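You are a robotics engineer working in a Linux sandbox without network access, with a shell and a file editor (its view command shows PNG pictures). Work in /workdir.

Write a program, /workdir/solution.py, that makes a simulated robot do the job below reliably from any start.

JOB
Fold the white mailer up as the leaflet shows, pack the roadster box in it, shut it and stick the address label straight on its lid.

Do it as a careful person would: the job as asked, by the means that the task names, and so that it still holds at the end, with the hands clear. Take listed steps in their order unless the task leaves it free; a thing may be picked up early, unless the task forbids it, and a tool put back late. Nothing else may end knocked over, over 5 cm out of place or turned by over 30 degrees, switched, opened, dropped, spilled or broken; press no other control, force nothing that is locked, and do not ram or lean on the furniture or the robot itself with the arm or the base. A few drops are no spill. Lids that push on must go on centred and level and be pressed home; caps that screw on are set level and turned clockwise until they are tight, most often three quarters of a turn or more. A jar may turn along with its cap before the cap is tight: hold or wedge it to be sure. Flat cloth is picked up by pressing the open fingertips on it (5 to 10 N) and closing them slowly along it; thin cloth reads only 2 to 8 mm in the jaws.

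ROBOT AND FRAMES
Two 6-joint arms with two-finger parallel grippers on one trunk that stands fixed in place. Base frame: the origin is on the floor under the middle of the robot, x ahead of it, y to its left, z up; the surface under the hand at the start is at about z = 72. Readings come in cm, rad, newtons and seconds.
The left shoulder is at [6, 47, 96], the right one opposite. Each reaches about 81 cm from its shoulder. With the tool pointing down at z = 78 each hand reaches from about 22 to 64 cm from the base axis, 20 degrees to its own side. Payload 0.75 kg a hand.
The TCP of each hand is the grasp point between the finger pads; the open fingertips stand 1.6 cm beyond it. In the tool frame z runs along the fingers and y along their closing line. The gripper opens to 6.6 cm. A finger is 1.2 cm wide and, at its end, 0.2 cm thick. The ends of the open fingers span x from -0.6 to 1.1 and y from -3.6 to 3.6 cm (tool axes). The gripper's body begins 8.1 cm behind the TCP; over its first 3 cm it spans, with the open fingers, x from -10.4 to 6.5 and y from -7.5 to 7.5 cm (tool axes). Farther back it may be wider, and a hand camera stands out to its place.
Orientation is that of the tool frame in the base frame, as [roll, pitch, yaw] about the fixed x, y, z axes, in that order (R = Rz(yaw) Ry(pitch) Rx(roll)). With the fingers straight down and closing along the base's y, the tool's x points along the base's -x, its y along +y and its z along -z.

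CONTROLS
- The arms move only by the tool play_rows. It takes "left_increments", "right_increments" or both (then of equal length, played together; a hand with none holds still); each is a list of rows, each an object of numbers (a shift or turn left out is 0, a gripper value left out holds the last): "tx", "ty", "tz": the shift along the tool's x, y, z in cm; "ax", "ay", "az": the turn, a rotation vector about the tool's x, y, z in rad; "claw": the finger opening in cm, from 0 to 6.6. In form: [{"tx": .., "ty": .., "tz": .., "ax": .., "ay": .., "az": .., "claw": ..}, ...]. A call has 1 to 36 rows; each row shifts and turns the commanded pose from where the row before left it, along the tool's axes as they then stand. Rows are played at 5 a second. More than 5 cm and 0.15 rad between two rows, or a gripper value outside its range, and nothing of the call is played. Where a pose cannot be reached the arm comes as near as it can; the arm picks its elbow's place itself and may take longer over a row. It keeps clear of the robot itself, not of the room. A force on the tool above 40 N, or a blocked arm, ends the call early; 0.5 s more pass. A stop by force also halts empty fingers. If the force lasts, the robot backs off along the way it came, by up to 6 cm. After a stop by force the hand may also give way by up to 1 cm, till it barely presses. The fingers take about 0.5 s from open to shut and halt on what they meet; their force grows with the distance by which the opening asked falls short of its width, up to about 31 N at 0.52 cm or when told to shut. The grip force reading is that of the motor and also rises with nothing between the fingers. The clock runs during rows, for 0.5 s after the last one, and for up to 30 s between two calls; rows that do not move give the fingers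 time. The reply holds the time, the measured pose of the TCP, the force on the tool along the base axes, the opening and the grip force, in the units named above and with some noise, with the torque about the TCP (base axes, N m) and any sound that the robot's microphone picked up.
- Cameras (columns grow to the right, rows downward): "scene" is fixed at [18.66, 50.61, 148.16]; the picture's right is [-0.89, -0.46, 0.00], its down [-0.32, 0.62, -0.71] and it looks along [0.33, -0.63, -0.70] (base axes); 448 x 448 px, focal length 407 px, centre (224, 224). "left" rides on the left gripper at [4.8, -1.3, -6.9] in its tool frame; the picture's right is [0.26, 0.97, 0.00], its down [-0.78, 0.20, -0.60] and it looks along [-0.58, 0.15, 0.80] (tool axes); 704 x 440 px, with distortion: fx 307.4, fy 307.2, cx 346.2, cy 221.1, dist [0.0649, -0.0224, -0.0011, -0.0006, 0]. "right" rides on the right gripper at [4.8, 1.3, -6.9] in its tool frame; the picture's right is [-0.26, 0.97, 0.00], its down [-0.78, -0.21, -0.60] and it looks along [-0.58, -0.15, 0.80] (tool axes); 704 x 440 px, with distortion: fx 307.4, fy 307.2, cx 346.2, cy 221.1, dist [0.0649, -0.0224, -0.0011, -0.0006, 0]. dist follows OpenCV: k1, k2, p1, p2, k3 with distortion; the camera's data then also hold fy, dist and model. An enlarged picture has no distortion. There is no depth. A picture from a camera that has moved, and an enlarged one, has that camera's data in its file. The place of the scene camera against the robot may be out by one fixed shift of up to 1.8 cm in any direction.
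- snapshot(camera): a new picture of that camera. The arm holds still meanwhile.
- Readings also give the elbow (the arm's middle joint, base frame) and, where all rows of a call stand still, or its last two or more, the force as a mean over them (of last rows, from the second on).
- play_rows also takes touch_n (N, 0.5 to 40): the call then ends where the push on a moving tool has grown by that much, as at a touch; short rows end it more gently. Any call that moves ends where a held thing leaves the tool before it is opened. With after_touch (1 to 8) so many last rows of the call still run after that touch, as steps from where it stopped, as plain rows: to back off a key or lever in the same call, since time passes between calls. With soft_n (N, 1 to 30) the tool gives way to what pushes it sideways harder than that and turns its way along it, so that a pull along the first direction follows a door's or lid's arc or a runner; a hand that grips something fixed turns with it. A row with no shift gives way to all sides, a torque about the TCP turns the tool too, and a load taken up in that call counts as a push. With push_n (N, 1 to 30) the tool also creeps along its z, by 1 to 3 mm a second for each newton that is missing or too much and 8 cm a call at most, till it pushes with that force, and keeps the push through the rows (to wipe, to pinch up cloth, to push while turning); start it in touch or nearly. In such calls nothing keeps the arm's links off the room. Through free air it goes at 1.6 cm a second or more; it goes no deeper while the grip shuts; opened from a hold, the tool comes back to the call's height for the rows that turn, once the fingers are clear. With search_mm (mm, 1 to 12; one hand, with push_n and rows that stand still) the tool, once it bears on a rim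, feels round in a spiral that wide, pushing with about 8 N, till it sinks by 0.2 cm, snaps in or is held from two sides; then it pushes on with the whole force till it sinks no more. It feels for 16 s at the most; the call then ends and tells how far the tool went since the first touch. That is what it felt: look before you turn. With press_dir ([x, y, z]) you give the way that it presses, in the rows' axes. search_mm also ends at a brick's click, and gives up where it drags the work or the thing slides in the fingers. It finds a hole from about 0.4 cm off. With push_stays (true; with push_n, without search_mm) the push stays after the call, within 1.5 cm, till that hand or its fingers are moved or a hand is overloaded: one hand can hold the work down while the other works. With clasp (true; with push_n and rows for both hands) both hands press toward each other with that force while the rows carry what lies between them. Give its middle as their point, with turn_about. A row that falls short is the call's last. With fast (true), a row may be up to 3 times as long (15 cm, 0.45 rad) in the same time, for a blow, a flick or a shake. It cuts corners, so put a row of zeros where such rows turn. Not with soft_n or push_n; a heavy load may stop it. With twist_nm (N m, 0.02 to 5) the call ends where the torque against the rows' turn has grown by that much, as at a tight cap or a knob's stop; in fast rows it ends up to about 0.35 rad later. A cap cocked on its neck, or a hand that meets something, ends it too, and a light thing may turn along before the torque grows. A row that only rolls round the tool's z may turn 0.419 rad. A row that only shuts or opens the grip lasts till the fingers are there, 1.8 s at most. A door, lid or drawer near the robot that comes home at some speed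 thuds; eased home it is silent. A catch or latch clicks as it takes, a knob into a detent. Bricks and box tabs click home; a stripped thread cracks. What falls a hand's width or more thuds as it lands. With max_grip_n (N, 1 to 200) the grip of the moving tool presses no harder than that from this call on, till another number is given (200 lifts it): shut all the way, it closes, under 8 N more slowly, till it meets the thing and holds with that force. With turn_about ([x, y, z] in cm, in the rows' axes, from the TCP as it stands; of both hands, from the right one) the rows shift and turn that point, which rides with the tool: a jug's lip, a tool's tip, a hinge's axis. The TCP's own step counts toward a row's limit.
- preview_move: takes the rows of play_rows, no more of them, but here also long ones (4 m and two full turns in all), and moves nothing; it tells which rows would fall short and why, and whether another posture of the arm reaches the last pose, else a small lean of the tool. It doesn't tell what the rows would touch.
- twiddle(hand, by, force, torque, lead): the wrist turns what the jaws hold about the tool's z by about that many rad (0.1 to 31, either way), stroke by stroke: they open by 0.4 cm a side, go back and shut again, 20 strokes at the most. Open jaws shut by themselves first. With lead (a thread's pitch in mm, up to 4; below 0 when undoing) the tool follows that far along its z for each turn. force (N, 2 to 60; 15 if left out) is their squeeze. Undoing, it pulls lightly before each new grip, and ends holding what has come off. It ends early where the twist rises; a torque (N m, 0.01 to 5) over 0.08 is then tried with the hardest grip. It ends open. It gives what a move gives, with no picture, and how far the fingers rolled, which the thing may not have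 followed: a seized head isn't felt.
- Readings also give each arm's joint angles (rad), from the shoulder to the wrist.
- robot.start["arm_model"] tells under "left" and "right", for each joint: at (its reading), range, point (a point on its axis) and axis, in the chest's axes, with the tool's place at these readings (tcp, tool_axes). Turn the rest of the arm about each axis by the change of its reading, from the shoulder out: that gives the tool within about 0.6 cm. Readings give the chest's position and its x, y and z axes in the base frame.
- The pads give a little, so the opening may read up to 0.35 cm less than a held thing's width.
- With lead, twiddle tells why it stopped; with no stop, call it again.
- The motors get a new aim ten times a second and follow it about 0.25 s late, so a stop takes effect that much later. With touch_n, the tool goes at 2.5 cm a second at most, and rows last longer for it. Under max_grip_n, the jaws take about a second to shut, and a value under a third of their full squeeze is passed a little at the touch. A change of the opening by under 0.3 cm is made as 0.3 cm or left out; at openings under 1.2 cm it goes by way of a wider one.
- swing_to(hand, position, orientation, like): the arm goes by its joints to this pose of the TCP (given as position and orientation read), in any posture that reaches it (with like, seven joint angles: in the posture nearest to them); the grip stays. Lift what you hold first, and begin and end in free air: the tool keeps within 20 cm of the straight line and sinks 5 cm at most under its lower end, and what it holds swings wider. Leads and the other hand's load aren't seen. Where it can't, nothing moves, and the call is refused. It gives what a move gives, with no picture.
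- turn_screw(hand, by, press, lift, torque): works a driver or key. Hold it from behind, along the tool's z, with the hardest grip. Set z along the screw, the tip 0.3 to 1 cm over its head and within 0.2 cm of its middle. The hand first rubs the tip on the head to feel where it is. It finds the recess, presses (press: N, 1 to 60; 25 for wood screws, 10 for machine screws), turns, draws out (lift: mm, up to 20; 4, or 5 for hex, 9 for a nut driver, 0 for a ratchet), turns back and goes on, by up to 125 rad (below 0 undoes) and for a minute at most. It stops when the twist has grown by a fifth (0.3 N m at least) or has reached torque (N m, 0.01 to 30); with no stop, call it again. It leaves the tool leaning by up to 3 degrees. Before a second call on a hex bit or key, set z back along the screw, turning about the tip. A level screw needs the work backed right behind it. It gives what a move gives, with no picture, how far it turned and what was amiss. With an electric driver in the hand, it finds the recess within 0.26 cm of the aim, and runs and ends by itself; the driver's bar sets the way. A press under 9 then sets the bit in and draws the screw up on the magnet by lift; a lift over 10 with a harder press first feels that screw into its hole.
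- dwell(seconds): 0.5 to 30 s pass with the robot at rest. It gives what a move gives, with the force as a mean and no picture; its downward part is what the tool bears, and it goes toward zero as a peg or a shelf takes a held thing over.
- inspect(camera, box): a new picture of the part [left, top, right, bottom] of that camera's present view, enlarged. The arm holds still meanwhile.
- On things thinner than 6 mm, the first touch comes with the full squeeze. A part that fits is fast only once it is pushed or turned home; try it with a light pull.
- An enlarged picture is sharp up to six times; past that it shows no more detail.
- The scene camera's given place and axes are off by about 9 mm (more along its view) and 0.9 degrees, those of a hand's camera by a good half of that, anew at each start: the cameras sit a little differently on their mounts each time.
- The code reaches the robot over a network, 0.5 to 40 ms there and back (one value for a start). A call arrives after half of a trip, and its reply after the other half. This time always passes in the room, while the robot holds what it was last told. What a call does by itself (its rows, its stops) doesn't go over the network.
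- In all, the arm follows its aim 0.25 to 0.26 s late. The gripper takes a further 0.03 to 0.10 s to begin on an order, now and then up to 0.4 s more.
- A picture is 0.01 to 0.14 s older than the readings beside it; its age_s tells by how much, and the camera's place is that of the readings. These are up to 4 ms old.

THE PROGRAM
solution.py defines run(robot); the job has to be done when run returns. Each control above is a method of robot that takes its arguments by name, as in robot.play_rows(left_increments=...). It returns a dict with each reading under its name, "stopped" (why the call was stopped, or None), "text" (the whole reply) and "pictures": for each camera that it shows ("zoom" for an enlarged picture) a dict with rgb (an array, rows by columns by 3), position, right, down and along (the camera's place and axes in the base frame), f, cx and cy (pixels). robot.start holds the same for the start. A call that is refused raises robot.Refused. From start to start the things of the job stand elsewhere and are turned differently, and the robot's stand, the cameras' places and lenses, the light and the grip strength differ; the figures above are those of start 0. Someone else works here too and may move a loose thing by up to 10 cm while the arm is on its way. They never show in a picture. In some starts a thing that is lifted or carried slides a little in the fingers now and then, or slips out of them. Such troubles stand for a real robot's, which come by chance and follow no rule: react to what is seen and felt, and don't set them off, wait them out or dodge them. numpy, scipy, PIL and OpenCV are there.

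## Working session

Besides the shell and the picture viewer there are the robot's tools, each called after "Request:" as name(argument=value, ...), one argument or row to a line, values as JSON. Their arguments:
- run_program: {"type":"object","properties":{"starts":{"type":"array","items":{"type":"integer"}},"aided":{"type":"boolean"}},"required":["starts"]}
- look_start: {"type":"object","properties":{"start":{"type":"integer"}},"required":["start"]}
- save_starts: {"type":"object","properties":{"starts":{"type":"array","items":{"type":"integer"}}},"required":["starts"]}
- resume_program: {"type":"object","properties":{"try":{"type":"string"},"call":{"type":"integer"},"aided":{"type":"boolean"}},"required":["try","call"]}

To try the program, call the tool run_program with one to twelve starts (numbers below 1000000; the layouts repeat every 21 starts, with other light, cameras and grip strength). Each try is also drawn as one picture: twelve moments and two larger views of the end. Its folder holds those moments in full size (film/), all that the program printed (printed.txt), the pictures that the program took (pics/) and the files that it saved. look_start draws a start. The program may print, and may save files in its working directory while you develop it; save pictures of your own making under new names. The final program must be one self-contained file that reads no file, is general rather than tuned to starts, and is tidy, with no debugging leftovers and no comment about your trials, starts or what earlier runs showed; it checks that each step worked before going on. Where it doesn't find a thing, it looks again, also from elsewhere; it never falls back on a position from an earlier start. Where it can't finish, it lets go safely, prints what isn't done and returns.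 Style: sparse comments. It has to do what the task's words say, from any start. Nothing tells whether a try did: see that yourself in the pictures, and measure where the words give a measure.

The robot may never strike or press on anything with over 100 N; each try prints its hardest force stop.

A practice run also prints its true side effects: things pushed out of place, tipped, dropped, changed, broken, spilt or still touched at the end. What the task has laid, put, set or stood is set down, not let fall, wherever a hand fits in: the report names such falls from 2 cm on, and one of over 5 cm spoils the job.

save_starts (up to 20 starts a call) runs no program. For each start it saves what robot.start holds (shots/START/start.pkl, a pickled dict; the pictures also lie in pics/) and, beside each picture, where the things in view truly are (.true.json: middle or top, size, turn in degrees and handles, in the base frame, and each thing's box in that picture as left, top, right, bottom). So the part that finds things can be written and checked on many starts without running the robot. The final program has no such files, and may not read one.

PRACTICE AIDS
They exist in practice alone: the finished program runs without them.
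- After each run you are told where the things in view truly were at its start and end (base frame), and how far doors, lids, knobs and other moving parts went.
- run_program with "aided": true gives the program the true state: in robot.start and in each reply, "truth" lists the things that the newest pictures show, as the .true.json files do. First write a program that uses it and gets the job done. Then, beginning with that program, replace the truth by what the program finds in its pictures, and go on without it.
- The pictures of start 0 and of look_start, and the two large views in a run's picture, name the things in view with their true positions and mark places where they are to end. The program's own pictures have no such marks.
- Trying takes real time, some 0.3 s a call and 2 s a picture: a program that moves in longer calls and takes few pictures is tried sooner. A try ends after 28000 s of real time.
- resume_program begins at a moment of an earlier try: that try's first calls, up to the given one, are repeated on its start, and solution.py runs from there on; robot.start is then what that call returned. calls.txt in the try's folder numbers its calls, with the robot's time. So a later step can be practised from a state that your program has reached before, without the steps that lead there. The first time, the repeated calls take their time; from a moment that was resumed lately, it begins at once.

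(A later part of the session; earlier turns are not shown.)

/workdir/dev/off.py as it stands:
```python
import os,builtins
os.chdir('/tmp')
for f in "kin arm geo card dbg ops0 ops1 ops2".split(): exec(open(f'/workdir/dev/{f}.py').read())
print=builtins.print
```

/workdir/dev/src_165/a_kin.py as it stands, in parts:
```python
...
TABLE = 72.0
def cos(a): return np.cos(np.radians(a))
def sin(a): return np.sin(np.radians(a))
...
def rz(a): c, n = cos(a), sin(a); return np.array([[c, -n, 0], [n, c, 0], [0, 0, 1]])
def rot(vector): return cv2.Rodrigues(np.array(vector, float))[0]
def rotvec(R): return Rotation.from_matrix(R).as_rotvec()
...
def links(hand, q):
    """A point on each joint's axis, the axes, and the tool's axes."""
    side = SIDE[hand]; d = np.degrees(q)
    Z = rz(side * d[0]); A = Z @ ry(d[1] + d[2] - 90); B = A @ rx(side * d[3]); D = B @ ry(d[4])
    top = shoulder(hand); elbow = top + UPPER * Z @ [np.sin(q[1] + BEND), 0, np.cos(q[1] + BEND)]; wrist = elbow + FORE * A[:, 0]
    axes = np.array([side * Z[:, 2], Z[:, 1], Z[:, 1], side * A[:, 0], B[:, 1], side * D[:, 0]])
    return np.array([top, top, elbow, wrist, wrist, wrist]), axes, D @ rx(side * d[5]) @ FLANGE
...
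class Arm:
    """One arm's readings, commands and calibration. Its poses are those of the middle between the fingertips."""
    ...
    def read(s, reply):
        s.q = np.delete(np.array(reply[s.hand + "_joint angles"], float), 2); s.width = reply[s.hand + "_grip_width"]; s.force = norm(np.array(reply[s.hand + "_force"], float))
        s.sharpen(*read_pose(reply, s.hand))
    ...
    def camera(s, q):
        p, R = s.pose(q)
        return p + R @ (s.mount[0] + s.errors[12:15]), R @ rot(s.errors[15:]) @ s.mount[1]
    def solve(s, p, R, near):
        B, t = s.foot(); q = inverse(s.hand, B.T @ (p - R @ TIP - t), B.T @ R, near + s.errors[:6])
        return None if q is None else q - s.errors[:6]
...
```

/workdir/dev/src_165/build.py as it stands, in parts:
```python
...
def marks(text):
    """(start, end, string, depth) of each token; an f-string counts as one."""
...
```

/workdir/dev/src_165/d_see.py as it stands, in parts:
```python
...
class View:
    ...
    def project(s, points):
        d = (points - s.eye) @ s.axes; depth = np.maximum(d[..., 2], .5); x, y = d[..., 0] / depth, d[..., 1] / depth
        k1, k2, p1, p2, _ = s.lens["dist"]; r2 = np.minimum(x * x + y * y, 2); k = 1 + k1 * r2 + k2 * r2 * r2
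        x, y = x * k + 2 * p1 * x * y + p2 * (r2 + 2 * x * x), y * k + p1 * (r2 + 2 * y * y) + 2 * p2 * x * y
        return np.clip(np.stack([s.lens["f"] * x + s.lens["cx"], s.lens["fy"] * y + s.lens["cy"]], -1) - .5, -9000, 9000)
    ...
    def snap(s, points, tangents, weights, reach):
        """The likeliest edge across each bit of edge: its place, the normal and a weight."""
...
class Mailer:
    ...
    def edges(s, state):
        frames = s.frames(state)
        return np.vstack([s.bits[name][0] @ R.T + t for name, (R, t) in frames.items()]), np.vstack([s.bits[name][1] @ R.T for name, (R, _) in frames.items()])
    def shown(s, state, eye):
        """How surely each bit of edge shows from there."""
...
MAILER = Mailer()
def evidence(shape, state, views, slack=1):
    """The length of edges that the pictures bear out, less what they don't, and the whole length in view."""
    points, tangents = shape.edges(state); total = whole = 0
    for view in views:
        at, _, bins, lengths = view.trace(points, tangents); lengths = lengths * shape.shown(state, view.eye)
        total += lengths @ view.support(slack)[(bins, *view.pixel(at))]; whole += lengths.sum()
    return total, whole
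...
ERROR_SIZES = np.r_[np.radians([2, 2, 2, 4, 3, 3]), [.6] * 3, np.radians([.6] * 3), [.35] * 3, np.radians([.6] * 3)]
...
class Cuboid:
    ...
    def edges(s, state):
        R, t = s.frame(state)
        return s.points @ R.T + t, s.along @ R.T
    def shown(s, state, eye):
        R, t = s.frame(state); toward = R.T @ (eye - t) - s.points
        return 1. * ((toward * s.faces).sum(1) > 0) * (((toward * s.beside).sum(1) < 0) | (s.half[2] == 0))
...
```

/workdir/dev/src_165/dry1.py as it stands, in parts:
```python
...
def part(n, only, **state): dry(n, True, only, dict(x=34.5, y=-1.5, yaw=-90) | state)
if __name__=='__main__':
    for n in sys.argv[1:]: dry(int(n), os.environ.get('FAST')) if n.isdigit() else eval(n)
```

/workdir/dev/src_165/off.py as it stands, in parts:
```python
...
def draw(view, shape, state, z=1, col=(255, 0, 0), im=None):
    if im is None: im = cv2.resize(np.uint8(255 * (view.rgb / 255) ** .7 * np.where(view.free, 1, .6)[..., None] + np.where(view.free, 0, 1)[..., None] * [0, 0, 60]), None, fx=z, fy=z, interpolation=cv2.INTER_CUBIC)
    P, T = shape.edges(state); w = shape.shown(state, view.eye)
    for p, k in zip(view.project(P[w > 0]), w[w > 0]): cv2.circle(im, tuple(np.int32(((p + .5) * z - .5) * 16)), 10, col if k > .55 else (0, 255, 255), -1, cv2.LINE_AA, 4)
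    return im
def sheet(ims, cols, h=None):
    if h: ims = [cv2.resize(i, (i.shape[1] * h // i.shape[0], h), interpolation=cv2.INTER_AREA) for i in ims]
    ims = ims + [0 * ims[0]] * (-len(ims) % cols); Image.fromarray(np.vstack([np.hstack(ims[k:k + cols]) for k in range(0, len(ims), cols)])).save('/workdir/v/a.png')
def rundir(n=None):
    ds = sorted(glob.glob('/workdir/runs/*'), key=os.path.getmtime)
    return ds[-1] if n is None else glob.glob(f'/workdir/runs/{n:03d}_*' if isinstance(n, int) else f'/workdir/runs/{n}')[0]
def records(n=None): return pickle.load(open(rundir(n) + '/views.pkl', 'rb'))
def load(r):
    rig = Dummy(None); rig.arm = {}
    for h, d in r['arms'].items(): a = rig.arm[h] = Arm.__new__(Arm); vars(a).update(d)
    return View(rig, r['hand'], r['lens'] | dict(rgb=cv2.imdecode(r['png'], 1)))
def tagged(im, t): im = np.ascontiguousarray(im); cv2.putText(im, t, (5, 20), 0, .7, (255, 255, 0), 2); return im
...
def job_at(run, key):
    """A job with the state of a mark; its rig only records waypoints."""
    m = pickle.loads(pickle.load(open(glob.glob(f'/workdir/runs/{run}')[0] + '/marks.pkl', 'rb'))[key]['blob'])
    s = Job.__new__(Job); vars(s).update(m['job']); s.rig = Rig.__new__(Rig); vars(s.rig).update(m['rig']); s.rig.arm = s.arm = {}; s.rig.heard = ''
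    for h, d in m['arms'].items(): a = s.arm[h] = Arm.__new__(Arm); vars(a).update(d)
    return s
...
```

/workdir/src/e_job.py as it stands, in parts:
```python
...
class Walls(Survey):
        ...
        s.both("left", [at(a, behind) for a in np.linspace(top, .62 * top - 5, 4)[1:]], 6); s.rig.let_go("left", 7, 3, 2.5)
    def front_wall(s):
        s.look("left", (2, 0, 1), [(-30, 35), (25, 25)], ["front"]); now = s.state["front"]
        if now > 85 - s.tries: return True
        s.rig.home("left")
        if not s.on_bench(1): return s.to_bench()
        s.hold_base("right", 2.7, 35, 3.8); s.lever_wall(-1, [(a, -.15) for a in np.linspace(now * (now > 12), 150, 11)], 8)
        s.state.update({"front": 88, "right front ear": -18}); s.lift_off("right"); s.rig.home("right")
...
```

```bash
cd /workdir/src; cat d_see.py | sed -n 1,215p
```

```text
"#Seeing"
DIRECTIONS = 12
class View:
    """A hand camera's picture with its place, what the robot hides in it, and its edges by direction."""
    def __init__(s, rig, hand, picture):
        s.arm = rig.arm[hand]; s.q = s.arm.q; s.lens = picture; s.eye, s.axes = s.arm.camera(s.q)
        s.rgb = picture["rgb"].astype(np.float32); hidden = np.zeros(s.rgb.shape[:2], np.uint8); other = rig.arm[OTHER[hand]]
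        for part in s.arm.parts(s.q, s.arm.width)[:2] + other.parts(other.q, other.width):
            part = part[(part - s.eye) @ s.axes[:, 2] > 1.5]
            if len(part): cv2.fillConvexPoly(hidden, cv2.convexHull(np.int32(s.project(part))), 1)
        hidden[:1] = hidden[-1:] = hidden[:, :1] = hidden[:, -1:] = 1
        s.free = cv2.distanceTransform(1 - hidden, cv2.DIST_L2, 3) > 7
        light = cv2.GaussianBlur(np.log(s.rgb + 15), (0, 0), .7); light = 2 * light - light.mean(2, keepdims=True)
        x, y = np.meshgrid(*[np.arange(-5., 6)] * 2); edges = []; mean = np.full((1, 3), 1 / 3)
        for a in np.arange(DIRECTIONS) * 180 / DIRECTIONS:
            line = np.exp(-(x * cos(a) + y * sin(a)) ** 2 / .5 - (y * cos(a) - x * sin(a)) ** 2 / 18); line[line < .05] = 0
            smooth = cv2.filter2D(light, -1, line / line.sum()); sobel = np.outer([1, 2, 1], [-1, 0, 1]) / 8
            across, along = [cv2.sqrt(cv2.transform(cv2.filter2D(smooth, -1, sobel * cos(b) + sobel.T * sin(b)) ** 2, mean)) for b in (a, a + 90)]
            edge = np.maximum(0, across - along / 2); edges.append(np.maximum(0, edge - .6 * cv2.blur(edge, (13, 13))))
        s.edges = np.array(edges); s.supports = {}
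    def project(s, points):
        d = (points - s.eye) @ s.axes; depth = np.maximum(d[..., 2], .5); x, y = d[..., 0] / depth, d[..., 1] / depth
        k1, k2, p1, p2, _ = s.lens["dist"]; r2 = np.minimum(x * x + y * y, 2); k = 1 + k1 * r2 + k2 * r2 * r2
        x, y = x * k + 2 * p1 * x * y + p2 * (r2 + 2 * x * x), y * k + p1 * (r2 + 2 * y * y) + 2 * p2 * x * y
        return np.clip(np.stack([s.lens["f"] * x + s.lens["cx"], s.lens["fy"] * y + s.lens["cy"]], -1) - .5, -9000, 9000)
    def pixel(s, at): return np.clip(np.rint(at[..., 1]).astype(int), 0, s.free.shape[0] - 1), np.clip(np.rint(at[..., 0]).astype(int), 0, s.free.shape[1] - 1)
    def trace(s, points, tangents):
        """Where bits of edge lie in the picture, their normals, direction bins and lengths in pixels."""
        at = s.project(points); step = s.project(points + tangents / 2) - s.project(points - tangents / 2); length = norm(step) + 1e-9
        bins = np.rint(np.arctan2(step[..., 0], -step[..., 1]) / np.pi * DIRECTIONS).astype(int) % DIRECTIONS
        return at, step[..., ::-1] * [-1, 1] / length[..., None], bins, np.minimum(length, 8) * s.free[s.pixel(at)]
    def support(s, slack):
        """How much more of an edge there is within so many pixels than chance would give."""
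        if slack not in s.supports:
            disc = cv2.getStructuringElement(cv2.MORPH_ELLIPSE, (2 * slack + 1,) * 2)
            near = [cv2.GaussianBlur(cv2.dilate(e ** 2 / (e ** 2 + .025 ** 2), disc), (0, 0), .4 + slack / 2) for e in s.edges]
            s.supports[slack] = np.array([n - .25 - .5 * cv2.blur(n, (41, 41)) for n in near])
        return s.supports[slack]
    def snap(s, points, tangents, weights, reach):
        """The likeliest edge across each bit of edge: its place, the normal and a weight."""
        at, normals, bins, lengths = s.trace(points, tangents); offsets = np.arange(-2 * reach, 2 * reach + .1, .5); each = np.arange(len(at))
        line = at[:, None] + offsets[:, None] * normals[:, None]
        found = map_coordinates(s.edges, [bins[:, None] + 0 * offsets, line[..., 1], line[..., 0]], order=1) * s.free[s.pixel(line)]
        before, here, after = found[:, :-2], found[:, 1:-1], found[:, 2:]
        merit = here / (here + .04) * (here >= before) * (here > after) * np.exp(-(offsets[1:-1] / reach) ** 2 / 2); best = merit.argmax(1)
        before, here, after = before[each, best], here[each, best], after[each, best]
        offset = offsets[best + 1] + np.clip((after - before) / (2 * here - before - after + 1e-9), -1, 1) / 4
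        return at + offset[:, None] * normals, normals, weights * lengths / 8 * (merit.max(1) > 0) * here ** 2 / (here ** 2 + .025 ** 2)
    def paleness(s):
        """1 where a lit pixel has the colour of card, -1 where that of the table, 0 where it cannot be told."""
        rgb = cv2.GaussianBlur(s.rgb, (0, 0), 1.2) + 5; blue = np.log(rgb[..., 2] / rgb[..., 0])
        lit = s.free & (rgb[..., 0] > .5 * np.percentile(rgb[s.free, 0], 85)); wood, card = np.percentile(blue[lit], [7, 93])
        return lit * np.clip(5 * (blue - (wood + card) / 2) / max(.3, card - wood), -1, 1)
    def border(s, image, points, tangents, reach):
        """Like snap, for where an image turns from 1 inside an outline to -1 outside."""
        at, normals, _, lengths = s.trace(points, tangents); offsets = np.arange(-reach, reach + 1)
        total = np.cumsum(image[s.pixel(at[:, None] + offsets[:, None] * normals[:, None])], 1); peak = total.max(1)
        return at + (offsets[total.argmax(1), None] + .5) * normals, normals, lengths / 8 * np.clip(np.minimum(peak, peak - total[:, -1]) / 5 - .4, 0, 1)
    def flatten(s, image, z, xs, ys):
        """An image of the picture's size laid on a level plane; 0 where the plane is not seen."""
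        at = s.project(grid(xs, ys, [z])).reshape(len(xs), len(ys), 2)
        return np.float32((image * s.free)[s.pixel(at)])
def outline_bits(outline, step=.5):
    """The middles of short bits of an outline, and the bits as vectors."""
    corners = np.c_[outline, np.zeros(len(outline))]; middles, bits = [], []
    for a, b in zip(corners, np.roll(corners, -1, 0)):
        count = max(1, round(norm(b - a) / step)); middles += [a + (b - a) * (k + .5) / count for k in range(count)]; bits += [(b - a) / count] * count
    return np.array(middles), np.array(bits)
class Mailer:
    """The mailer's edges for a state, which holds x, y and yaw and the angle of each crease."""
    def __init__(s):
        s.bits = {}
        for name, (_, _, _, outline) in PANELS.items():
            points, bits = outline_bits(outline); outward = np.cross(unit(bits), UP)
            if name == "base":
                for u, v in grid([-8.08, 8.08], [-2.65, 2.65]):
                    slot, across = outline_bits(np.array([(-.23, -1.05), (-.23, 1.05), (.23, 1.05), (.23, -1.05)]) + [u, v])
                    points, bits, outward = np.r_[points, slot], np.r_[bits, across], np.r_[outward, np.cross(unit(across), UP)]
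            crease = np.full(len(points), "", object)
            for other in PANELS:
                if other != name and (PANELS[other][0] == name or PANELS[name][0] == other):
                    crease[within(other, points + .08 * outward)] = other if PANELS[other][0] == name else name
            s.bits[name] = np.r_[points, points + CARD * UP], np.r_[bits, bits], np.r_[outward, outward], np.r_[crease, crease]
    def frames(s, state):
        Z = rz(state["yaw"])
        return {name: (Z @ R, Z @ t + [state["x"], state["y"], TABLE]) for name, (R, t) in placed(state).items()}
    def edges(s, state):
        frames = s.frames(state)
        return np.vstack([s.bits[name][0] @ R.T + t for name, (R, t) in frames.items()]), np.vstack([s.bits[name][1] @ R.T for name, (R, _) in frames.items()])
    def shown(s, state, eye):
        """How surely each bit of edge shows from there."""
        frames = s.frames(state); weights = []; owners = []
        for name, (R, t) in frames.items():
            points, _, outward, crease = s.bits[name]; toward = unit(R.T @ (eye - t) - points)
            facing = toward[:, 2] * np.sign(points[:, 2] - CARD / 2) > 0; rim = (toward * outward).sum(1) > .15
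            weight = np.where(facing, 1, .5 * rim)
            for other in set(crease) - {""}: weight[crease == other] *= np.clip((abs(state[other]) - 20) / 80, 0, .6)
            weights.append(weight); owners += [name] * len(points)
        weights = np.concatenate(weights); live = np.flatnonzero(weights); points = s.edges(state)[0][live]; owners = np.array(owners)[live]
        for name, (R, t) in frames.items():
            local = (points - t) @ R; ray = unit(R.T @ (eye - t) - local)
            for face in (0, CARD):
                far = (face - local[:, 2]) / (ray[:, 2] + 1e-9); behind = np.flatnonzero((far > .25) & (owners != name))
                weights[live[behind[within(name, local[behind] + far[behind, None] * ray[behind])]]] = 0
        return weights
MAILER = Mailer()
def evidence(shape, state, views, slack=1):
    """The length of edges that the pictures bear out, less what they don't, and the whole length in view."""
    points, tangents = shape.edges(state); total = whole = 0
    for view in views:
        at, _, bins, lengths = view.trace(points, tangents); lengths = lengths * shape.shown(state, view.eye)
        total += lengths @ view.support(slack)[(bins, *view.pixel(at))]; whole += lengths.sum()
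    return total, whole
def slide_over(shape, state, views, reach, turn, step, slack):
    """The place and yaw near the state's that the pictures bear out best."""
    shifts = grid(*[np.arange(-reach, reach + .01, step)] * 2, [0]); weights = [shape.shown(state, view.eye) for view in views]; best = -np.inf, state
    for yaw in state["yaw"] + np.linspace(-turn, turn, 2 * int(turn / step / 5) + 1):
        points, tangents = shape.edges(state | dict(yaw=yaw)); total = 0
        for view, weight in zip(views, weights):
            some = np.flatnonzero(weight)[::2]; _, _, bins, lengths = view.trace(points[some], tangents[some])
            pixel = view.pixel(view.project(points[some] + shifts[:, None]))
            total = total + (view.support(slack)[(bins, *pixel)] * view.free[pixel]) @ (weight[some] * np.where(lengths > 0, lengths, 4))
        x, y, _ = shifts[total.argmax()]
        if total.max() > best[0]: best = total.max(), state | dict(x=state["x"] + x, y=state["y"] + y, yaw=yaw)
    return best[1]
def refine(shape, state, doubts, views, reaches=(4, 3, 2, 1.5, 1.5), masks=None):
    """Fits a state to the edges nearby, or to the borders of masks; doubts tells how far off each part may be."""
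    names = list(doubts); scale = np.array(list(doubts.values()), float); first = np.array([state[name] for name in names]); state = dict(state)
    for reach in reaches:
        points, tangents = shape.edges(state); nudged = np.array([shape.edges(state | {name: state[name] + .01 * doubts[name]})[0] for name in names]); terms = []
        for k, view in enumerate(views):
            weights = shape.shown(state, view.eye); live = weights > 0; at = view.project(points[live])
            goal, normals, weights = view.border(masks[k], points[live], tangents[live], reach) if masks else view.snap(points[live], tangents[live], weights[live], reach)
            terms.append((((view.project(nudged[:, live]) - at) * normals).sum(2).T / .01, ((goal - at) * normals).sum(1), weights))
        slopes, misses, weights = map(np.concatenate, zip(*terms)); off = ([state[name] for name in names] - first) / scale; step = 0 * off
        for _ in range(4):
            trust = weights / (1 + (2 * (misses - slopes @ step) / reach) ** 2) / 4
            step = np.linalg.solve(slopes.T * trust @ slopes + np.eye(len(names)), slopes.T @ (trust * misses) - off)
        state.update(zip(names, first + (off + step) * scale))
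    return state
RESTS = dict(front=(0, 96), back=(0, 96), lid=(-27, 93), flap=(-6, 96), ear=(-27, 96), wing=(-6, 108), outer=(0, 90), top=(0, 96), inner=(0, 99))
def scan(state, name, views):
    """The angle of one crease that the pictures bear out best."""
    least, most = RESTS[name.split()[-1]]
    return state | {name: max(np.arange(least, most + 1, 3.), key=lambda a: evidence(MAILER, state | {name: a}, views, 2)[0] - min(10, .4 * abs(a - state[name])))}
def fit_mailer(state, views, unsure, others, reach):
    """The state that the pictures show, and the share of its edges that they bear out.

    unsure names the creases that may stand anyhow; others lists sets of angles that are worth a try.
    """
    doubts = dict(x=.5, y=.5, yaw=2) | dict.fromkeys(CREASES, 2)
    if reach > 4: state = slide_over(MAILER, state, views, reach, 40, 1, 7)
    for _ in range(3):
        before = state; state = slide_over(MAILER, state, views, min(reach, 2.4), 3 * min(reach, 2.4), .3, 2)
        state = refine(MAILER, state, dict(x=.3, y=.3, yaw=1), views, (3, 2))
        state = max([state | other for other in ({}, *others)], key=lambda option: evidence(MAILER, option, views, 3)[0])
        for name in unsure: state = scan(state, name, views)
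        if all(abs(state[name] - before[name]) < 10 for name in unsure): break
    state = refine(MAILER, state, doubts | dict.fromkeys(unsure, 4), views); total, whole = evidence(MAILER, state, views)
    return state, total / max(whole, 300)
def best_match(score, xs, ys, patches, yaws):
    """Where weighted outlines fit a score map best, as the share of a perfect fit and the pose."""
    step = xs[1] - xs[0]; half = int(max(norm(np.array(outline)).max() + rim for outline, rim, _ in patches) / step) + 1; best = -1, None
    for yaw in yaws:
        pattern = np.zeros((2 * half + 1,) * 2, np.float32)
        for outline, rim, weight in patches:
            corners = [np.int32(np.rint(((np.array(outline) @ rz(yaw)[:2, :2].T)[:, ::-1] / step + half) * 16))]
            cv2.fillPoly(pattern, corners, weight, shift=4)
            if rim: cv2.polylines(pattern, corners, True, weight, int(2 * rim / step), shift=4)
        fit = cv2.filter2D(score, -1, pattern, borderType=cv2.BORDER_CONSTANT) / np.abs(pattern).sum(); i, j = np.unravel_index(fit.argmax(), fit.shape)
        if fit[i, j] > best[0]: best = fit[i, j], dict(x=xs[i], y=ys[j], yaw=yaw)
    return best
FLAT = dict.fromkeys(CREASES, 0.)
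def find_blank(view):
    xs, ys = np.arange(8, 68, .4), np.arange(-55, 45, .4); outlines = [panel[3] for panel in PANELS.values()]
    patches = [(outline, 2.5, -2) for outline in outlines] + [(outline, 0, 1) for outline in outlines]
    share, pose = best_match(view.flatten(view.paleness(), TABLE, xs, ys), xs, ys, patches, range(-180, 180, 4))
    return FLAT | pose if share > .25 else None
def sight_blank(view, state):
    """Works out the camera's place in the flat blank's axes from the picture; None if the blank isn't there."""
    points, tangents = MAILER.edges(state); live = MAILER.shown(state, view.eye) > .9; points, tangents = points[live], tangents[live]; pale = view.paleness()
    def misses(change):
        view.eye, view.axes = eye + change[:3], rot(change[3:]) @ axes
        return ((view.project(points) - goal) * normals).sum(1)
    for reach in (50, 50, 35, 25, 15, 10, 4, 3, 2, 1.5, 1.5):
        goal, normals, weights = view.border(pale, points, tangents, reach) if reach > 5 else view.snap(points, tangents, 1, reach)
        eye, axes = view.eye, view.axes; change = np.zeros(6)
        first = misses(change); slopes = np.column_stack([(misses(nudge) - first) / 1e-4 for nudge in 1e-4 * np.eye(6)])
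        for _ in range(5):
            trust = weights / (1 + (3 * (first + slopes @ change) / reach) ** 2); certainty = slopes.T * trust @ slopes + np.diag([1, 1, 1, 900, 900, 900]) * reach
            change = -np.linalg.solve(certainty, slopes.T @ (trust * first))
        good = (np.abs(misses(change)) < 1.2) & (weights > .1)
    if good.sum() < max(70, .6 * (view.trace(points, tangents)[3] > 0).sum()): return None
    Z = rz(state["yaw"]); both = np.kron(np.eye(2), Z)
    spread = both.T @ np.linalg.inv(certainty) @ both * 2 + np.diag([.05, .05, .05, .002, .002, .002]) ** 2
    return view.arm, view.q, Z.T @ (view.eye - [state["x"], state["y"], TABLE]), Z.T @ view.axes, np.linalg.inv(np.linalg.cholesky(spread))
ERROR_SIZES = np.r_[np.radians([2, 2, 2, 4, 3, 3]), [.6] * 3, np.radians([.6] * 3), [.35] * 3, np.radians([.6] * 3)]
def calibrate(arms, layouts):
    """Fits the arms' errors and the blank's poses to the sightings; layouts pairs each pose with those made of it."""
    def misses(x):
        for arm, errors in zip(arms, x[:36].reshape(2, 18)): arm.errors = errors * ERROR_SIZES
        out = [x[:36] / 2]
        for (px, py, yaw), (_, sightings) in zip(x[36:].reshape(-1, 3), layouts):
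            for arm, q, eye, axes, whiten in sightings:
                p, R = arm.camera(q); miss = whiten @ np.r_[rz(-yaw) @ (p - [px, py, TABLE]) - eye, cv2.Rodrigues(rz(-yaw) @ R @ axes.T)[0][:, 0]]
                out.append(miss / (1 + miss @ miss / 30) ** .25)
        return np.concatenate(out)
    x = np.concatenate([arm.errors / ERROR_SIZES for arm in arms] + [[state[k] for k in ("x", "y", "yaw")] for state, _ in layouts])
    x = least_squares(misses, x, ftol=1e-5).x; left = misses(x)[36:]
    for pose, (state, _) in zip(x[36:].reshape(-1, 3), layouts): state.update(zip(("x", "y", "yaw"), pose))
    for arm in arms: arm.goal = arm.pose(arm.wanted)
    left = norm(left.reshape(-1, 6))
    if left.max() < 8: return left
    sightings, k = [(sightings, k) for _, sightings in layouts for k in range(len(sightings))][left.argmax()]; del sightings[k]
```

```bash
cd /workdir/src; cat > x8.py <<'P'
exec(open('off.py').read())
R={r['n']:r for r in records('169_start94')}
N=pickle.load(open(rundir('169_start94')+'/notes.pkl','rb'))
ims=[]
for n in N[:12]:
    print(n['views'],n['reach'],round(n['share'],2))
for k in [165,167,169,171,214,216,218,220,237,239,241,243]:
    r=R[k]; v=load(r); st=dict(r['state'])|r['true']
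    print(k, np.degrees(v.q).round(0), r['arms']['left']['run'].round(2))
    # per-view camera fit
    eye,axes=v.eye.copy(),v.axes.copy()
    ims.append(tagged(draw(v,MAILER,st,1),str(k)))
sheet(ims,3,330)
P
python3 x8.py
```

```text
[165, 167] 2.4 0.14
[165, 167] 12 0.14
[165, 167, 169, 171] 2.4 0.24
[165, 167, 169, 171] 12 0.24
[214, 216] 2.4 0.09
[214, 216] 12 0.09
[214, 216, 218, 220] 2.4 0.14
[214, 216, 218, 220] 12 0.14
[236, 239] 2.4 0.44
[241, 243] 2.4 0.52
[302, 306] 2.4 0.42
[313, 317] 2.4 0.48
165 [ 54.  19.  99.   5.  54. -15.] [ 0.53  0.74 -0.58  0.15 -0.38 -0.62]
167 [ 42.  55.  37.  20. 108. -21.] [-0.22  0.62 -1.07  0.26  0.93 -0.09]
169 [ 49.  52.  36.   2. 104. -74.] [ 0.13 -0.03 -0.02 -0.3  -0.06 -0.94]
171 [ 63.  26.  86. -10.  68.   1.] [ 0.25 -0.47  0.87 -0.23 -0.63  1.32]
214 [ 54.  19.  98.   5.  55. -16.] [ 0.33  0.19 -0.41 -0.95  0.07 -1.43]
216 [ 42.  56.  35.  20. 109. -21.] [-0.21  0.63 -1.09  0.26  0.94 -0.08]
218 [ 49.  54.  33.   3. 106. -75.] [ 0.12 -0.03 -0.01 -0.3  -0.06 -0.94]
220 [ 63.  26.  85. -10.  68.   1.] [ 0.25 -0.49  0.91 -0.23 -0.66  1.32]Traceback (most recent call last):
  File "/workdir/src/x8.py", line 8, in <module>
    r=R[k]; v=load(r); st=dict(r['state'])|r['true']
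      ~^^^
KeyError: 237
```

View /workdir/v/a.png

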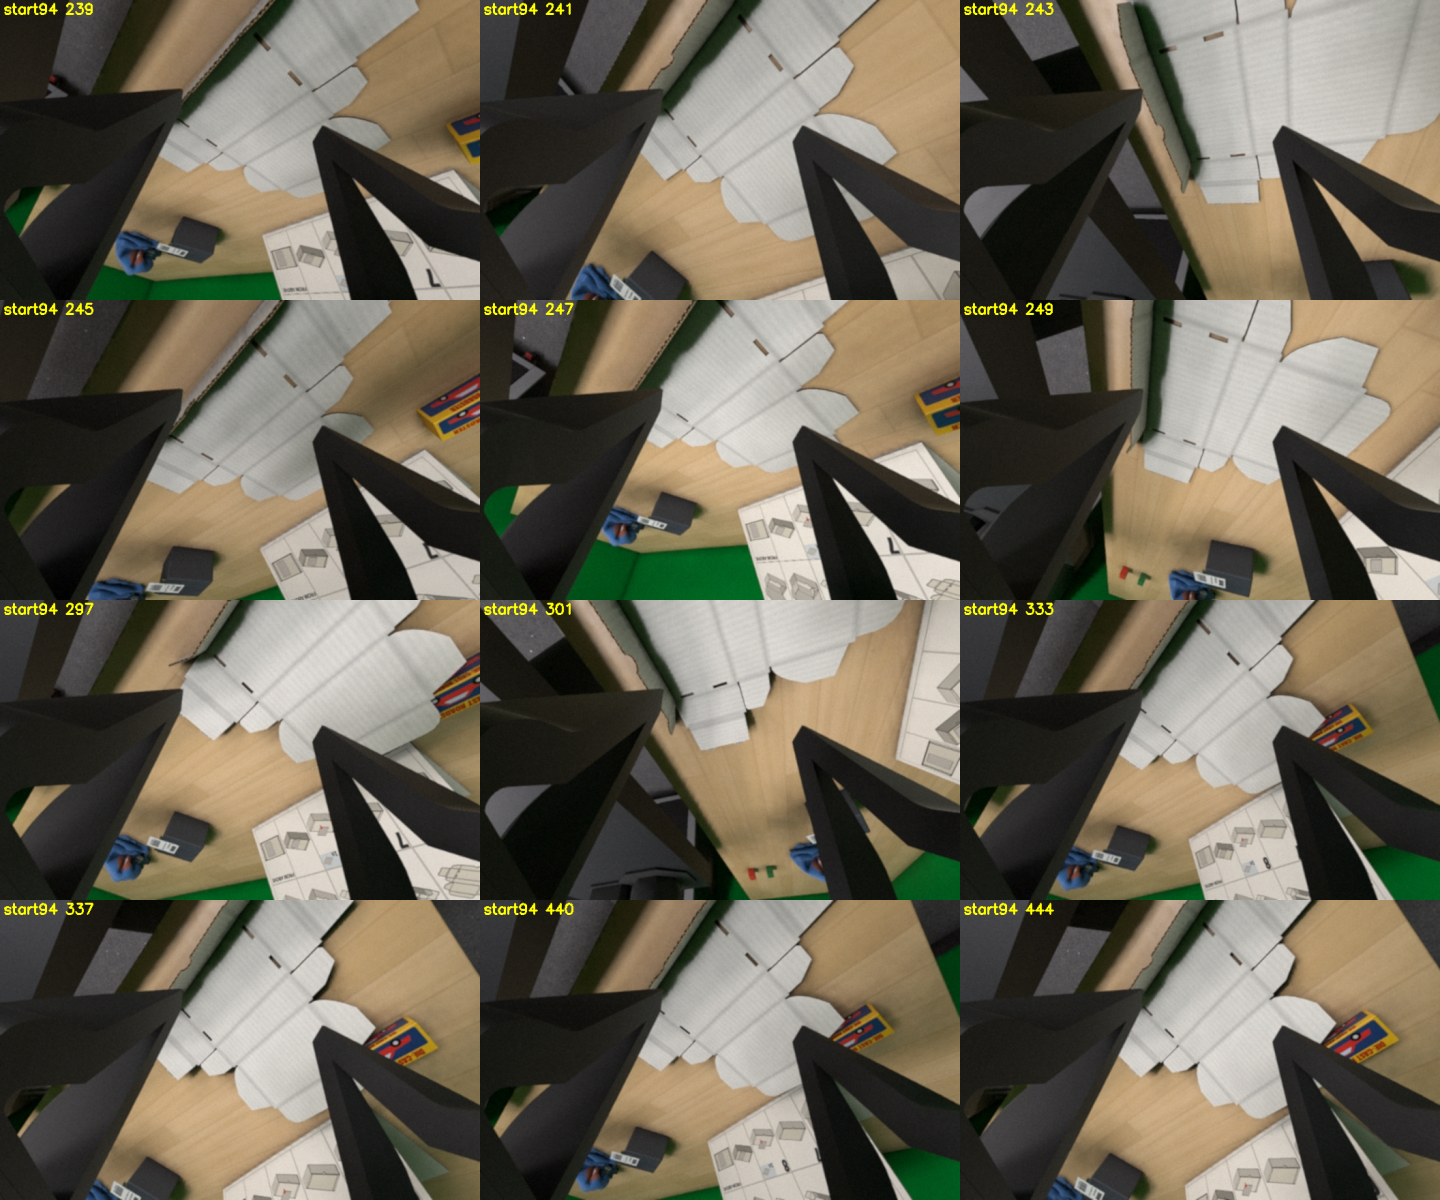

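```bash
cd /workdir/src; sed -n 1,58p a_kin.py | grep -v '^$' | tail -32; cat > x9.py <<'P'
exec(open('off.py').read())
def data(run):
    M=pickle.load(open(rundir(run)+'/marks.pkl','rb')); m=pickle.loads(M['front_wall']['blob']); R=records(run)
    arms={}
    for h,d in m['arms'].items(): a=arms[h]=Arm.__new__(Arm); vars(a).update(d)
    out=[]
    for i,(pose,S) in enumerate(m['layouts']):
        for h,q,eye,axes,wh in S:
            r=min((r for r in R if r['hand']==h),key=lambda r:np.abs(r['arms'][h]['q']-q).sum())
            out.append((i,h,q,eye,axes,wh,r['arms'][h]['run'],r['arms'][h]['ordered']))
    return arms,[p for p,_ in m['layouts']],out
def loads(h,q):
    at,axes,R=links(h,q); weights=((.75,at[2],2),(.4,at[3],3),(.9,at[5]+R@[-1,0,7],6))
    return -.0981*sum(mass*np.cross(axes,p-at)[:,2]*(np.arange(6)<j) for mass,p,j in weights)
def fit(D,feats,sizes):
    arms,poses,S=D; F=[[f(h,q,run,o) for f in feats] for _,h,q,_,_,_,run,o in S]; n=6*len(feats); H=list(arms)
    def misses(x):
        for arm,e in zip(arms.values(),x[:36].reshape(2,18)): arm.errors=e*ERROR_SIZES
        E=x[36:36+2*n].reshape(2,len(feats),6); P=x[36+2*n:].reshape(-1,3); out=[x[:36]/2,E.ravel()]
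        for (i,h,q,eye,axes,wh,_,_),f in zip(S,F):
            dq=sum((E[H.index(h),k]*sizes[k]*f[k] for k in range(len(feats))),np.zeros(6)); px,py,yaw=P[i]
            p,R=arms[h].camera(q+dq); out.append(wh@np.r_[rz(-yaw)@(p-[px,py,TABLE])-eye,cv2.Rodrigues(rz(-yaw)@R@axes.T)[0][:,0]])
        return np.concatenate(out)
    x=np.concatenate([a.errors/ERROR_SIZES for a in arms.values()]+[np.zeros(2*n)]+[[p[k] for k in('x','y','yaw')] for p in poses])
    r=least_squares(misses,x,ftol=1e-5); left=misses(r.x)[36+2*n:]
    return (left**2).mean()*6,np.degrees(r.x[36:36+2*n].reshape(2,len(feats),6)*np.array(sizes).reshape(-1,1)) if n else 0
MODELS=dict(none=([],[]),load=([lambda h,q,r,o:loads(h,q)/[1,5,3,.6,.6,.1]],[.01]),sign=([lambda h,q,r,o:np.tanh(loads(h,q)/.05)],[.01]),run=([lambda h,q,r,o:np.sign(r)],[.01]),
  sinq=([lambda h,q,r,o:np.sin(q),lambda h,q,r,o:np.cos(q)],[.01,.01]),q=([lambda h,q,r,o:q],[.01]))
if __name__=='__main__':
  for run in sys.argv[1:]:
    D=data(run); print(run,len(D[2]))
    for k,(f,s) in MODELS.items():
        c,E=fit(D,f,s); print('  ',k,round(c,2),np.round(E,2).reshape(-1) if k in('load','sign','run','q') else '')
P
OMP_NUM_THREADS=1 timeout 500 python3 x9.py 169_start94 169_start92 169_start88 165_start68
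```

```text
def unit(v): return np.array(v, float) / norm(v)[..., None]
def wrap(a, period=2 * np.pi): return (a + period / 2) % period - period / 2
def slant(by, toward): return np.array([sin(by) * cos(toward), sin(by) * sin(toward), cos(by)])
def grid(*axes): return np.stack(np.meshgrid(*axes, indexing="ij"), -1).reshape(-1, len(axes))
def block(low, high, step=1.5): return grid(*[np.linspace(a, b, int((b - a) / step) + 2) for a, b in zip(low, high)])
def turned(p, R, centre, axis, angle): Q = rot(axis * np.radians(angle)); return Q @ (p - centre) + centre, Q @ R
def tool(back, camera):
    """Tool axes from the way toward the wrist and the side on which the camera rides."""
    z = -unit(back); x = unit(camera - z * np.dot(camera, z))
    return np.column_stack([x, np.cross(z, x), z])
def lean(by, toward):
    """A tool that leans toward an azimuth with its camera underneath."""
    return tool(slant(by, toward), slant(90, toward))
DOWN = tool(UP, -U)
"#The arms"
SIDE = {"left": -1, "right": 1}
OTHER = {"left": "right", "right": "left"}
UPPER, BEND, FORE, HAND = np.hypot(30, 5.955), np.arctan2(5.955, 30), 30.0, 20.0
FLANGE = ry(-90) @ DOWN
TIP = np.array([0.25, 0, 1.6])
OPEN = 6.6
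LIMITS = np.array([[-3.05, -1.81, .04, -3.05, -1.83, -3.05], [3.05, 1.22, 3.1, 3.05, 2.19, 3.05]])
STIFFNESS = np.array([170, 330, 300, 35, 100, 35])
HOUSING = [block([-2.3, -7.5, -10.5], [2.3, 7.5, -8.3]), block([-3.2, -4, -12.7], [3.2, 4, -8.3]), block([3, -3, -11], [6.3, 3, -7.5]), block([-11.2, -2.5, -14.7], [-3, 2.5, -10.7]), block([-3.5, -3.5, -23], [3.5, 3.5, -12.7])]
def finger(side, opening, depth=8.4):
    """Points on one wedge-shaped finger, in tool axes from the middle between the tips."""
    back, x, outer = grid(np.arange(0, depth, .15), [-1, 0, 1], [0, 1]).T
    y = opening / 2 + np.where(outer, np.minimum(.2 + .42 * back, 2.5), .085 * back)
    return np.column_stack([x * np.minimum(.6 + .33 * back, 2.7), side * y, -back])
def hand_parts(p, R, opening): return [part @ R.T + p for part in [finger(-1, opening)[::5], finger(1, opening)[::5], *HOUSING]]
CORNERS = np.vstack([grid(*zip(part[0], part[-1])) for part in HOUSING])
def off_platform(points):
169_start94 33
   none 5.73 
   load 5.06 [ 0.   -0.32  0.81 -0.07 -0.09 -0.   -0.   -0.09  0.54  0.26  0.11  0.09]
   sign 5.63 [ 0.   -0.01 -0.    0.06  0.01 -0.03  0.    0.01 -0.01  0.08  0.04  0.06]
   run 4.78 [-0.04 -0.06 -0.05 -0.11 -0.08 -0.03  0.03 -0.07 -0.11 -0.04 -0.06 -0.01]
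   sinq 3.54 
   q 3.81 [-0.25 -0.81 -0.6  -0.14 -0.36 -0.05 -0.4  -0.69 -0.64  0.01 -0.22  0.01]
169_start92 20
   none 17.78 
   load 15.79 [ 0.   -0.03  0.28  0.55 -0.36 -0.63 -0.   -0.37  0.66  0.76 -0.09 -0.42]
   sign 16.07 [ 0.    0.01 -0.01  0.33 -0.11 -0.41 -0.   -0.    0.    0.31 -0.   -0.32]
   run 11.51 [-0.08 -0.14 -0.11 -0.19 -0.03 -0.28 -0.01 -0.21 -0.32 -0.2  -0.23 -0.14]
   sinq 10.87 
   q 11.55 [-0.73 -0.73 -0.63 -0.31 -0.41 -0.2  -0.82 -1.17 -0.65 -0.1  -0.23 -0.09]
169_start88 34
   none 4.38 
   load 3.54 [-0.   -0.24  0.42  0.12 -0.2   0.04 -0.   -0.26  0.62  0.46  0.06  0.07]
   sign 4.27 [-0.    0.01  0.    0.09 -0.01  0.04  0.   -0.01  0.01  0.05  0.05  0.05]
   run 3.86 [-0.   -0.03  0.07  0.02  0.09 -0.06  0.   -0.04 -0.06 -0.08 -0.06  0.01]
   sinq 3.15 
   q 3.31 [ 0.06 -0.35 -0.24 -0.04 -0.03 -0.01 -0.2  -0.71 -0.58 -0.05 -0.24  0.01]
165_start68 20
   none 2.53 
   load 2.08 [-0.   -0.22  0.34  0.07 -0.03 -0.1  -0.   -0.2   0.24  0.31 -0.05  0.2 ]
   sign 2.42 [ 0.   -0.    0.    0.02  0.03 -0.07  0.   -0.    0.    0.09 -0.01  0.11]
   run 2.25 [ 0.04 -0.02  0.    0.02  0.04 -0.04  0.01 -0.04 -0.02 -0.05 -0.03  0.01]
   sinq 1.91 
   q 1.99 [-0.07 -0.43 -0.29 -0.01 -0.1  -0.02 -0.1  -0.38 -0.17 -0.01 -0.07  0.02]
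```

```bash
cd /workdir/src; cat > x10.py <<'P'
exec(open('x9.py').read().split("if __name__")[0])
for run in ['169_start94','169_start92','169_start88','165_start68','165_start64','165_start66','165_start71']:
    R=records(run); a=[r['lens'].get('age_s',-1) for r in R]; print(run,np.round([np.min(a),np.mean(a),np.max(a)],3))
def resid(v,st):
    pts,tan=MAILER.edges(st); live=MAILER.shown(st,v.eye)>.9; pts,tan=pts[live],tan[live]; e0,a0=v.eye,v.axes
    def misses(c):
        v.eye,v.axes=eye+c[:3],rot(c[3:])@axes
        return ((v.project(pts)-goal)*nm).sum(1)
    for reach in (10,8,6,4,3,2,1.5):
        goal,nm,w=v.snap(pts,tan,1,reach); eye,axes=v.eye,v.axes; c=np.zeros(6); f=misses(c); S=np.column_stack([(misses(n)-f)/1e-4 for n in 1e-4*np.eye(6)])
        for _ in range(5):
            t=w/(1+(3*(f+S@c)/reach)**2); c=-np.linalg.solve(S.T*t@S+np.diag([30,30,30,900,900,900])*reach,S.T@(t*f))
        misses(c)
    t,wh=evidence(MAILER,st,[v]); return v.eye-e0,np.degrees(rotvec(v.axes@a0.T)),t/wh
R={r['n']:r for r in records('169_start94')}; N=pickle.load(open(rundir('169_start94')+'/notes.pkl','rb'))
for ks,st in (([165,167,169,171],N[2]['out']),([214,216,218,220,236,239,241,243],N[9]['out'])):
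  for k in ks:
    r=R[k]; v=load(r); t,w=evidence(MAILER,st,[v]); print(k,round(r['lens']['age_s'],2),np.degrees(v.q).round(0),np.sign(r['arms']['left']['run']),round(t/w,2),*resid(v,st))
P
OMP_NUM_THREADS=1 python3 x10.py; sed -n 160,172p ../runs/169_start94/calls.txt;  sed -n 232,244p ../runs/169_start94/calls.txt
```

```text
169_start94 [0.06 0.08 0.1 ]
169_start92 [0.11 0.13 0.14]
169_start88 [0.01 0.03 0.05]
165_start68 [0.02 0.03 0.05]
165_start64 [0.07 0.09 0.11]
165_start66 [0.02 0.03 0.05]
165_start71 [0.02 0.03 0.05]
165 0.09 [ 54.  19.  99.   5.  54. -15.] [ 1.  1. -1.  1. -1. -1.] 0.52 [ 0.21 -0.01  0.07] [ 0.1   0.19 -0.18] 0.558326186949645
167 0.08 [ 42.  55.  37.  20. 108. -21.] [-1.  1. -1.  1.  1. -1.] -0.29 [ 0.35 -0.37  0.53] [-1.09 -1.36 -0.01] 0.5435161625311582
169 0.07 [ 49.  52.  36.   2. 104. -74.] [ 1. -1. -1. -1. -1. -1.] 0.44 [ 0.15 -0.22 -0.05] [0.05 0.32 0.07] 0.5170771322382323
171 0.1 [ 63.  26.  86. -10.  68.   1.] [ 1. -1.  1. -1. -1.  1.] 0.35 [ 0.19 -0.01 -0.07] [ 0.49  0.45 -0.37] 0.5536131639260178
214 0.09 [ 54.  19.  98.   5.  55. -16.] [ 1.  1. -1. -1.  1. -1.] 0.49 [ 0.02 -0.05 -0.12] [-0.12 -0.05 -0.1 ] 0.5163629638944405
216 0.09 [ 42.  56.  35.  20. 109. -21.] [-1.  1. -1.  1.  1. -1.] -0.28 [0.22 0.01 0.24] [-2.35 -2.01  0.18] 0.5177648347252913
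218 0.07 [ 49.  54.  33.   3. 106. -75.] [ 1. -1. -1. -1. -1. -1.] 0.41 [ 0.04  0.17 -0.35] [-0.85  0.3   0.1 ] 0.4843899568034928
220 0.07 [ 63.  26.  85. -10.  68.   1.] [ 1. -1.  1. -1. -1.  1.] -0.14 [-0.    0.23 -0.38] [ 0.46  0.34 -0.2 ] 0.4956684947062735
236 0.09 [ 54.  19.  79.   3.  85. -11.] [ 1.  1. -1.  1.  1. -1.] 0.44 [-0.6  -0.34  0.22] [ 0.66 -0.54 -0.21] 0.4350364351013909
239 0.09 [ 59.  36.  56. -15.  91. -93.] [ 1.  1.  1. -1. -1.  1.] 0.37 [-0.02  0.1  -0.32] [-0.67  0.02 -0.06] 0.47444294957804545
241 0.1 [ 51.  17. 100.   7.  50. -21.] [-1. -1.  1.  1. -1.  1.] 0.5 [-0.01 -0.09  0.02] [ 0.19 -0.11 -0.33] 0.5201601130839945
243 0.08 [ 44.  40.  59.  10.  89. -52.] [-1.  1. -1.  1.  1. -1.] 0.55 [-0.02  0.06 -0.06] [-0.13 -0.05  0.09] 0.5514710987867193
160 222.6 s swing_to
161 222.6 s snapshot
162 224.0 s swing_to
163 226.0 s swing_to
164 228.6 s swing_to
165 228.6 s snapshot
166 230.8 s swing_to
167 230.8 s snapshot
168 234.3 s swing_to
169 234.3 s snapshot
170 236.3 s swing_to
171 236.3 s snapshot
172 241.9 s swing_to
232 332.1 s swing_to
233 333.0 s swing_to
234 334.3 s swing_to
235 336.0 s swing_to
236 336.0 s snapshot
237 338.1 s swing_to
238 339.0 s swing_to
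239 339.0 s snapshot
240 341.8 s swing_to
241 341.8 s snapshot
242 343.5 s swing_to
243 343.6 s snapshot
244 347.5 s swing_to
```

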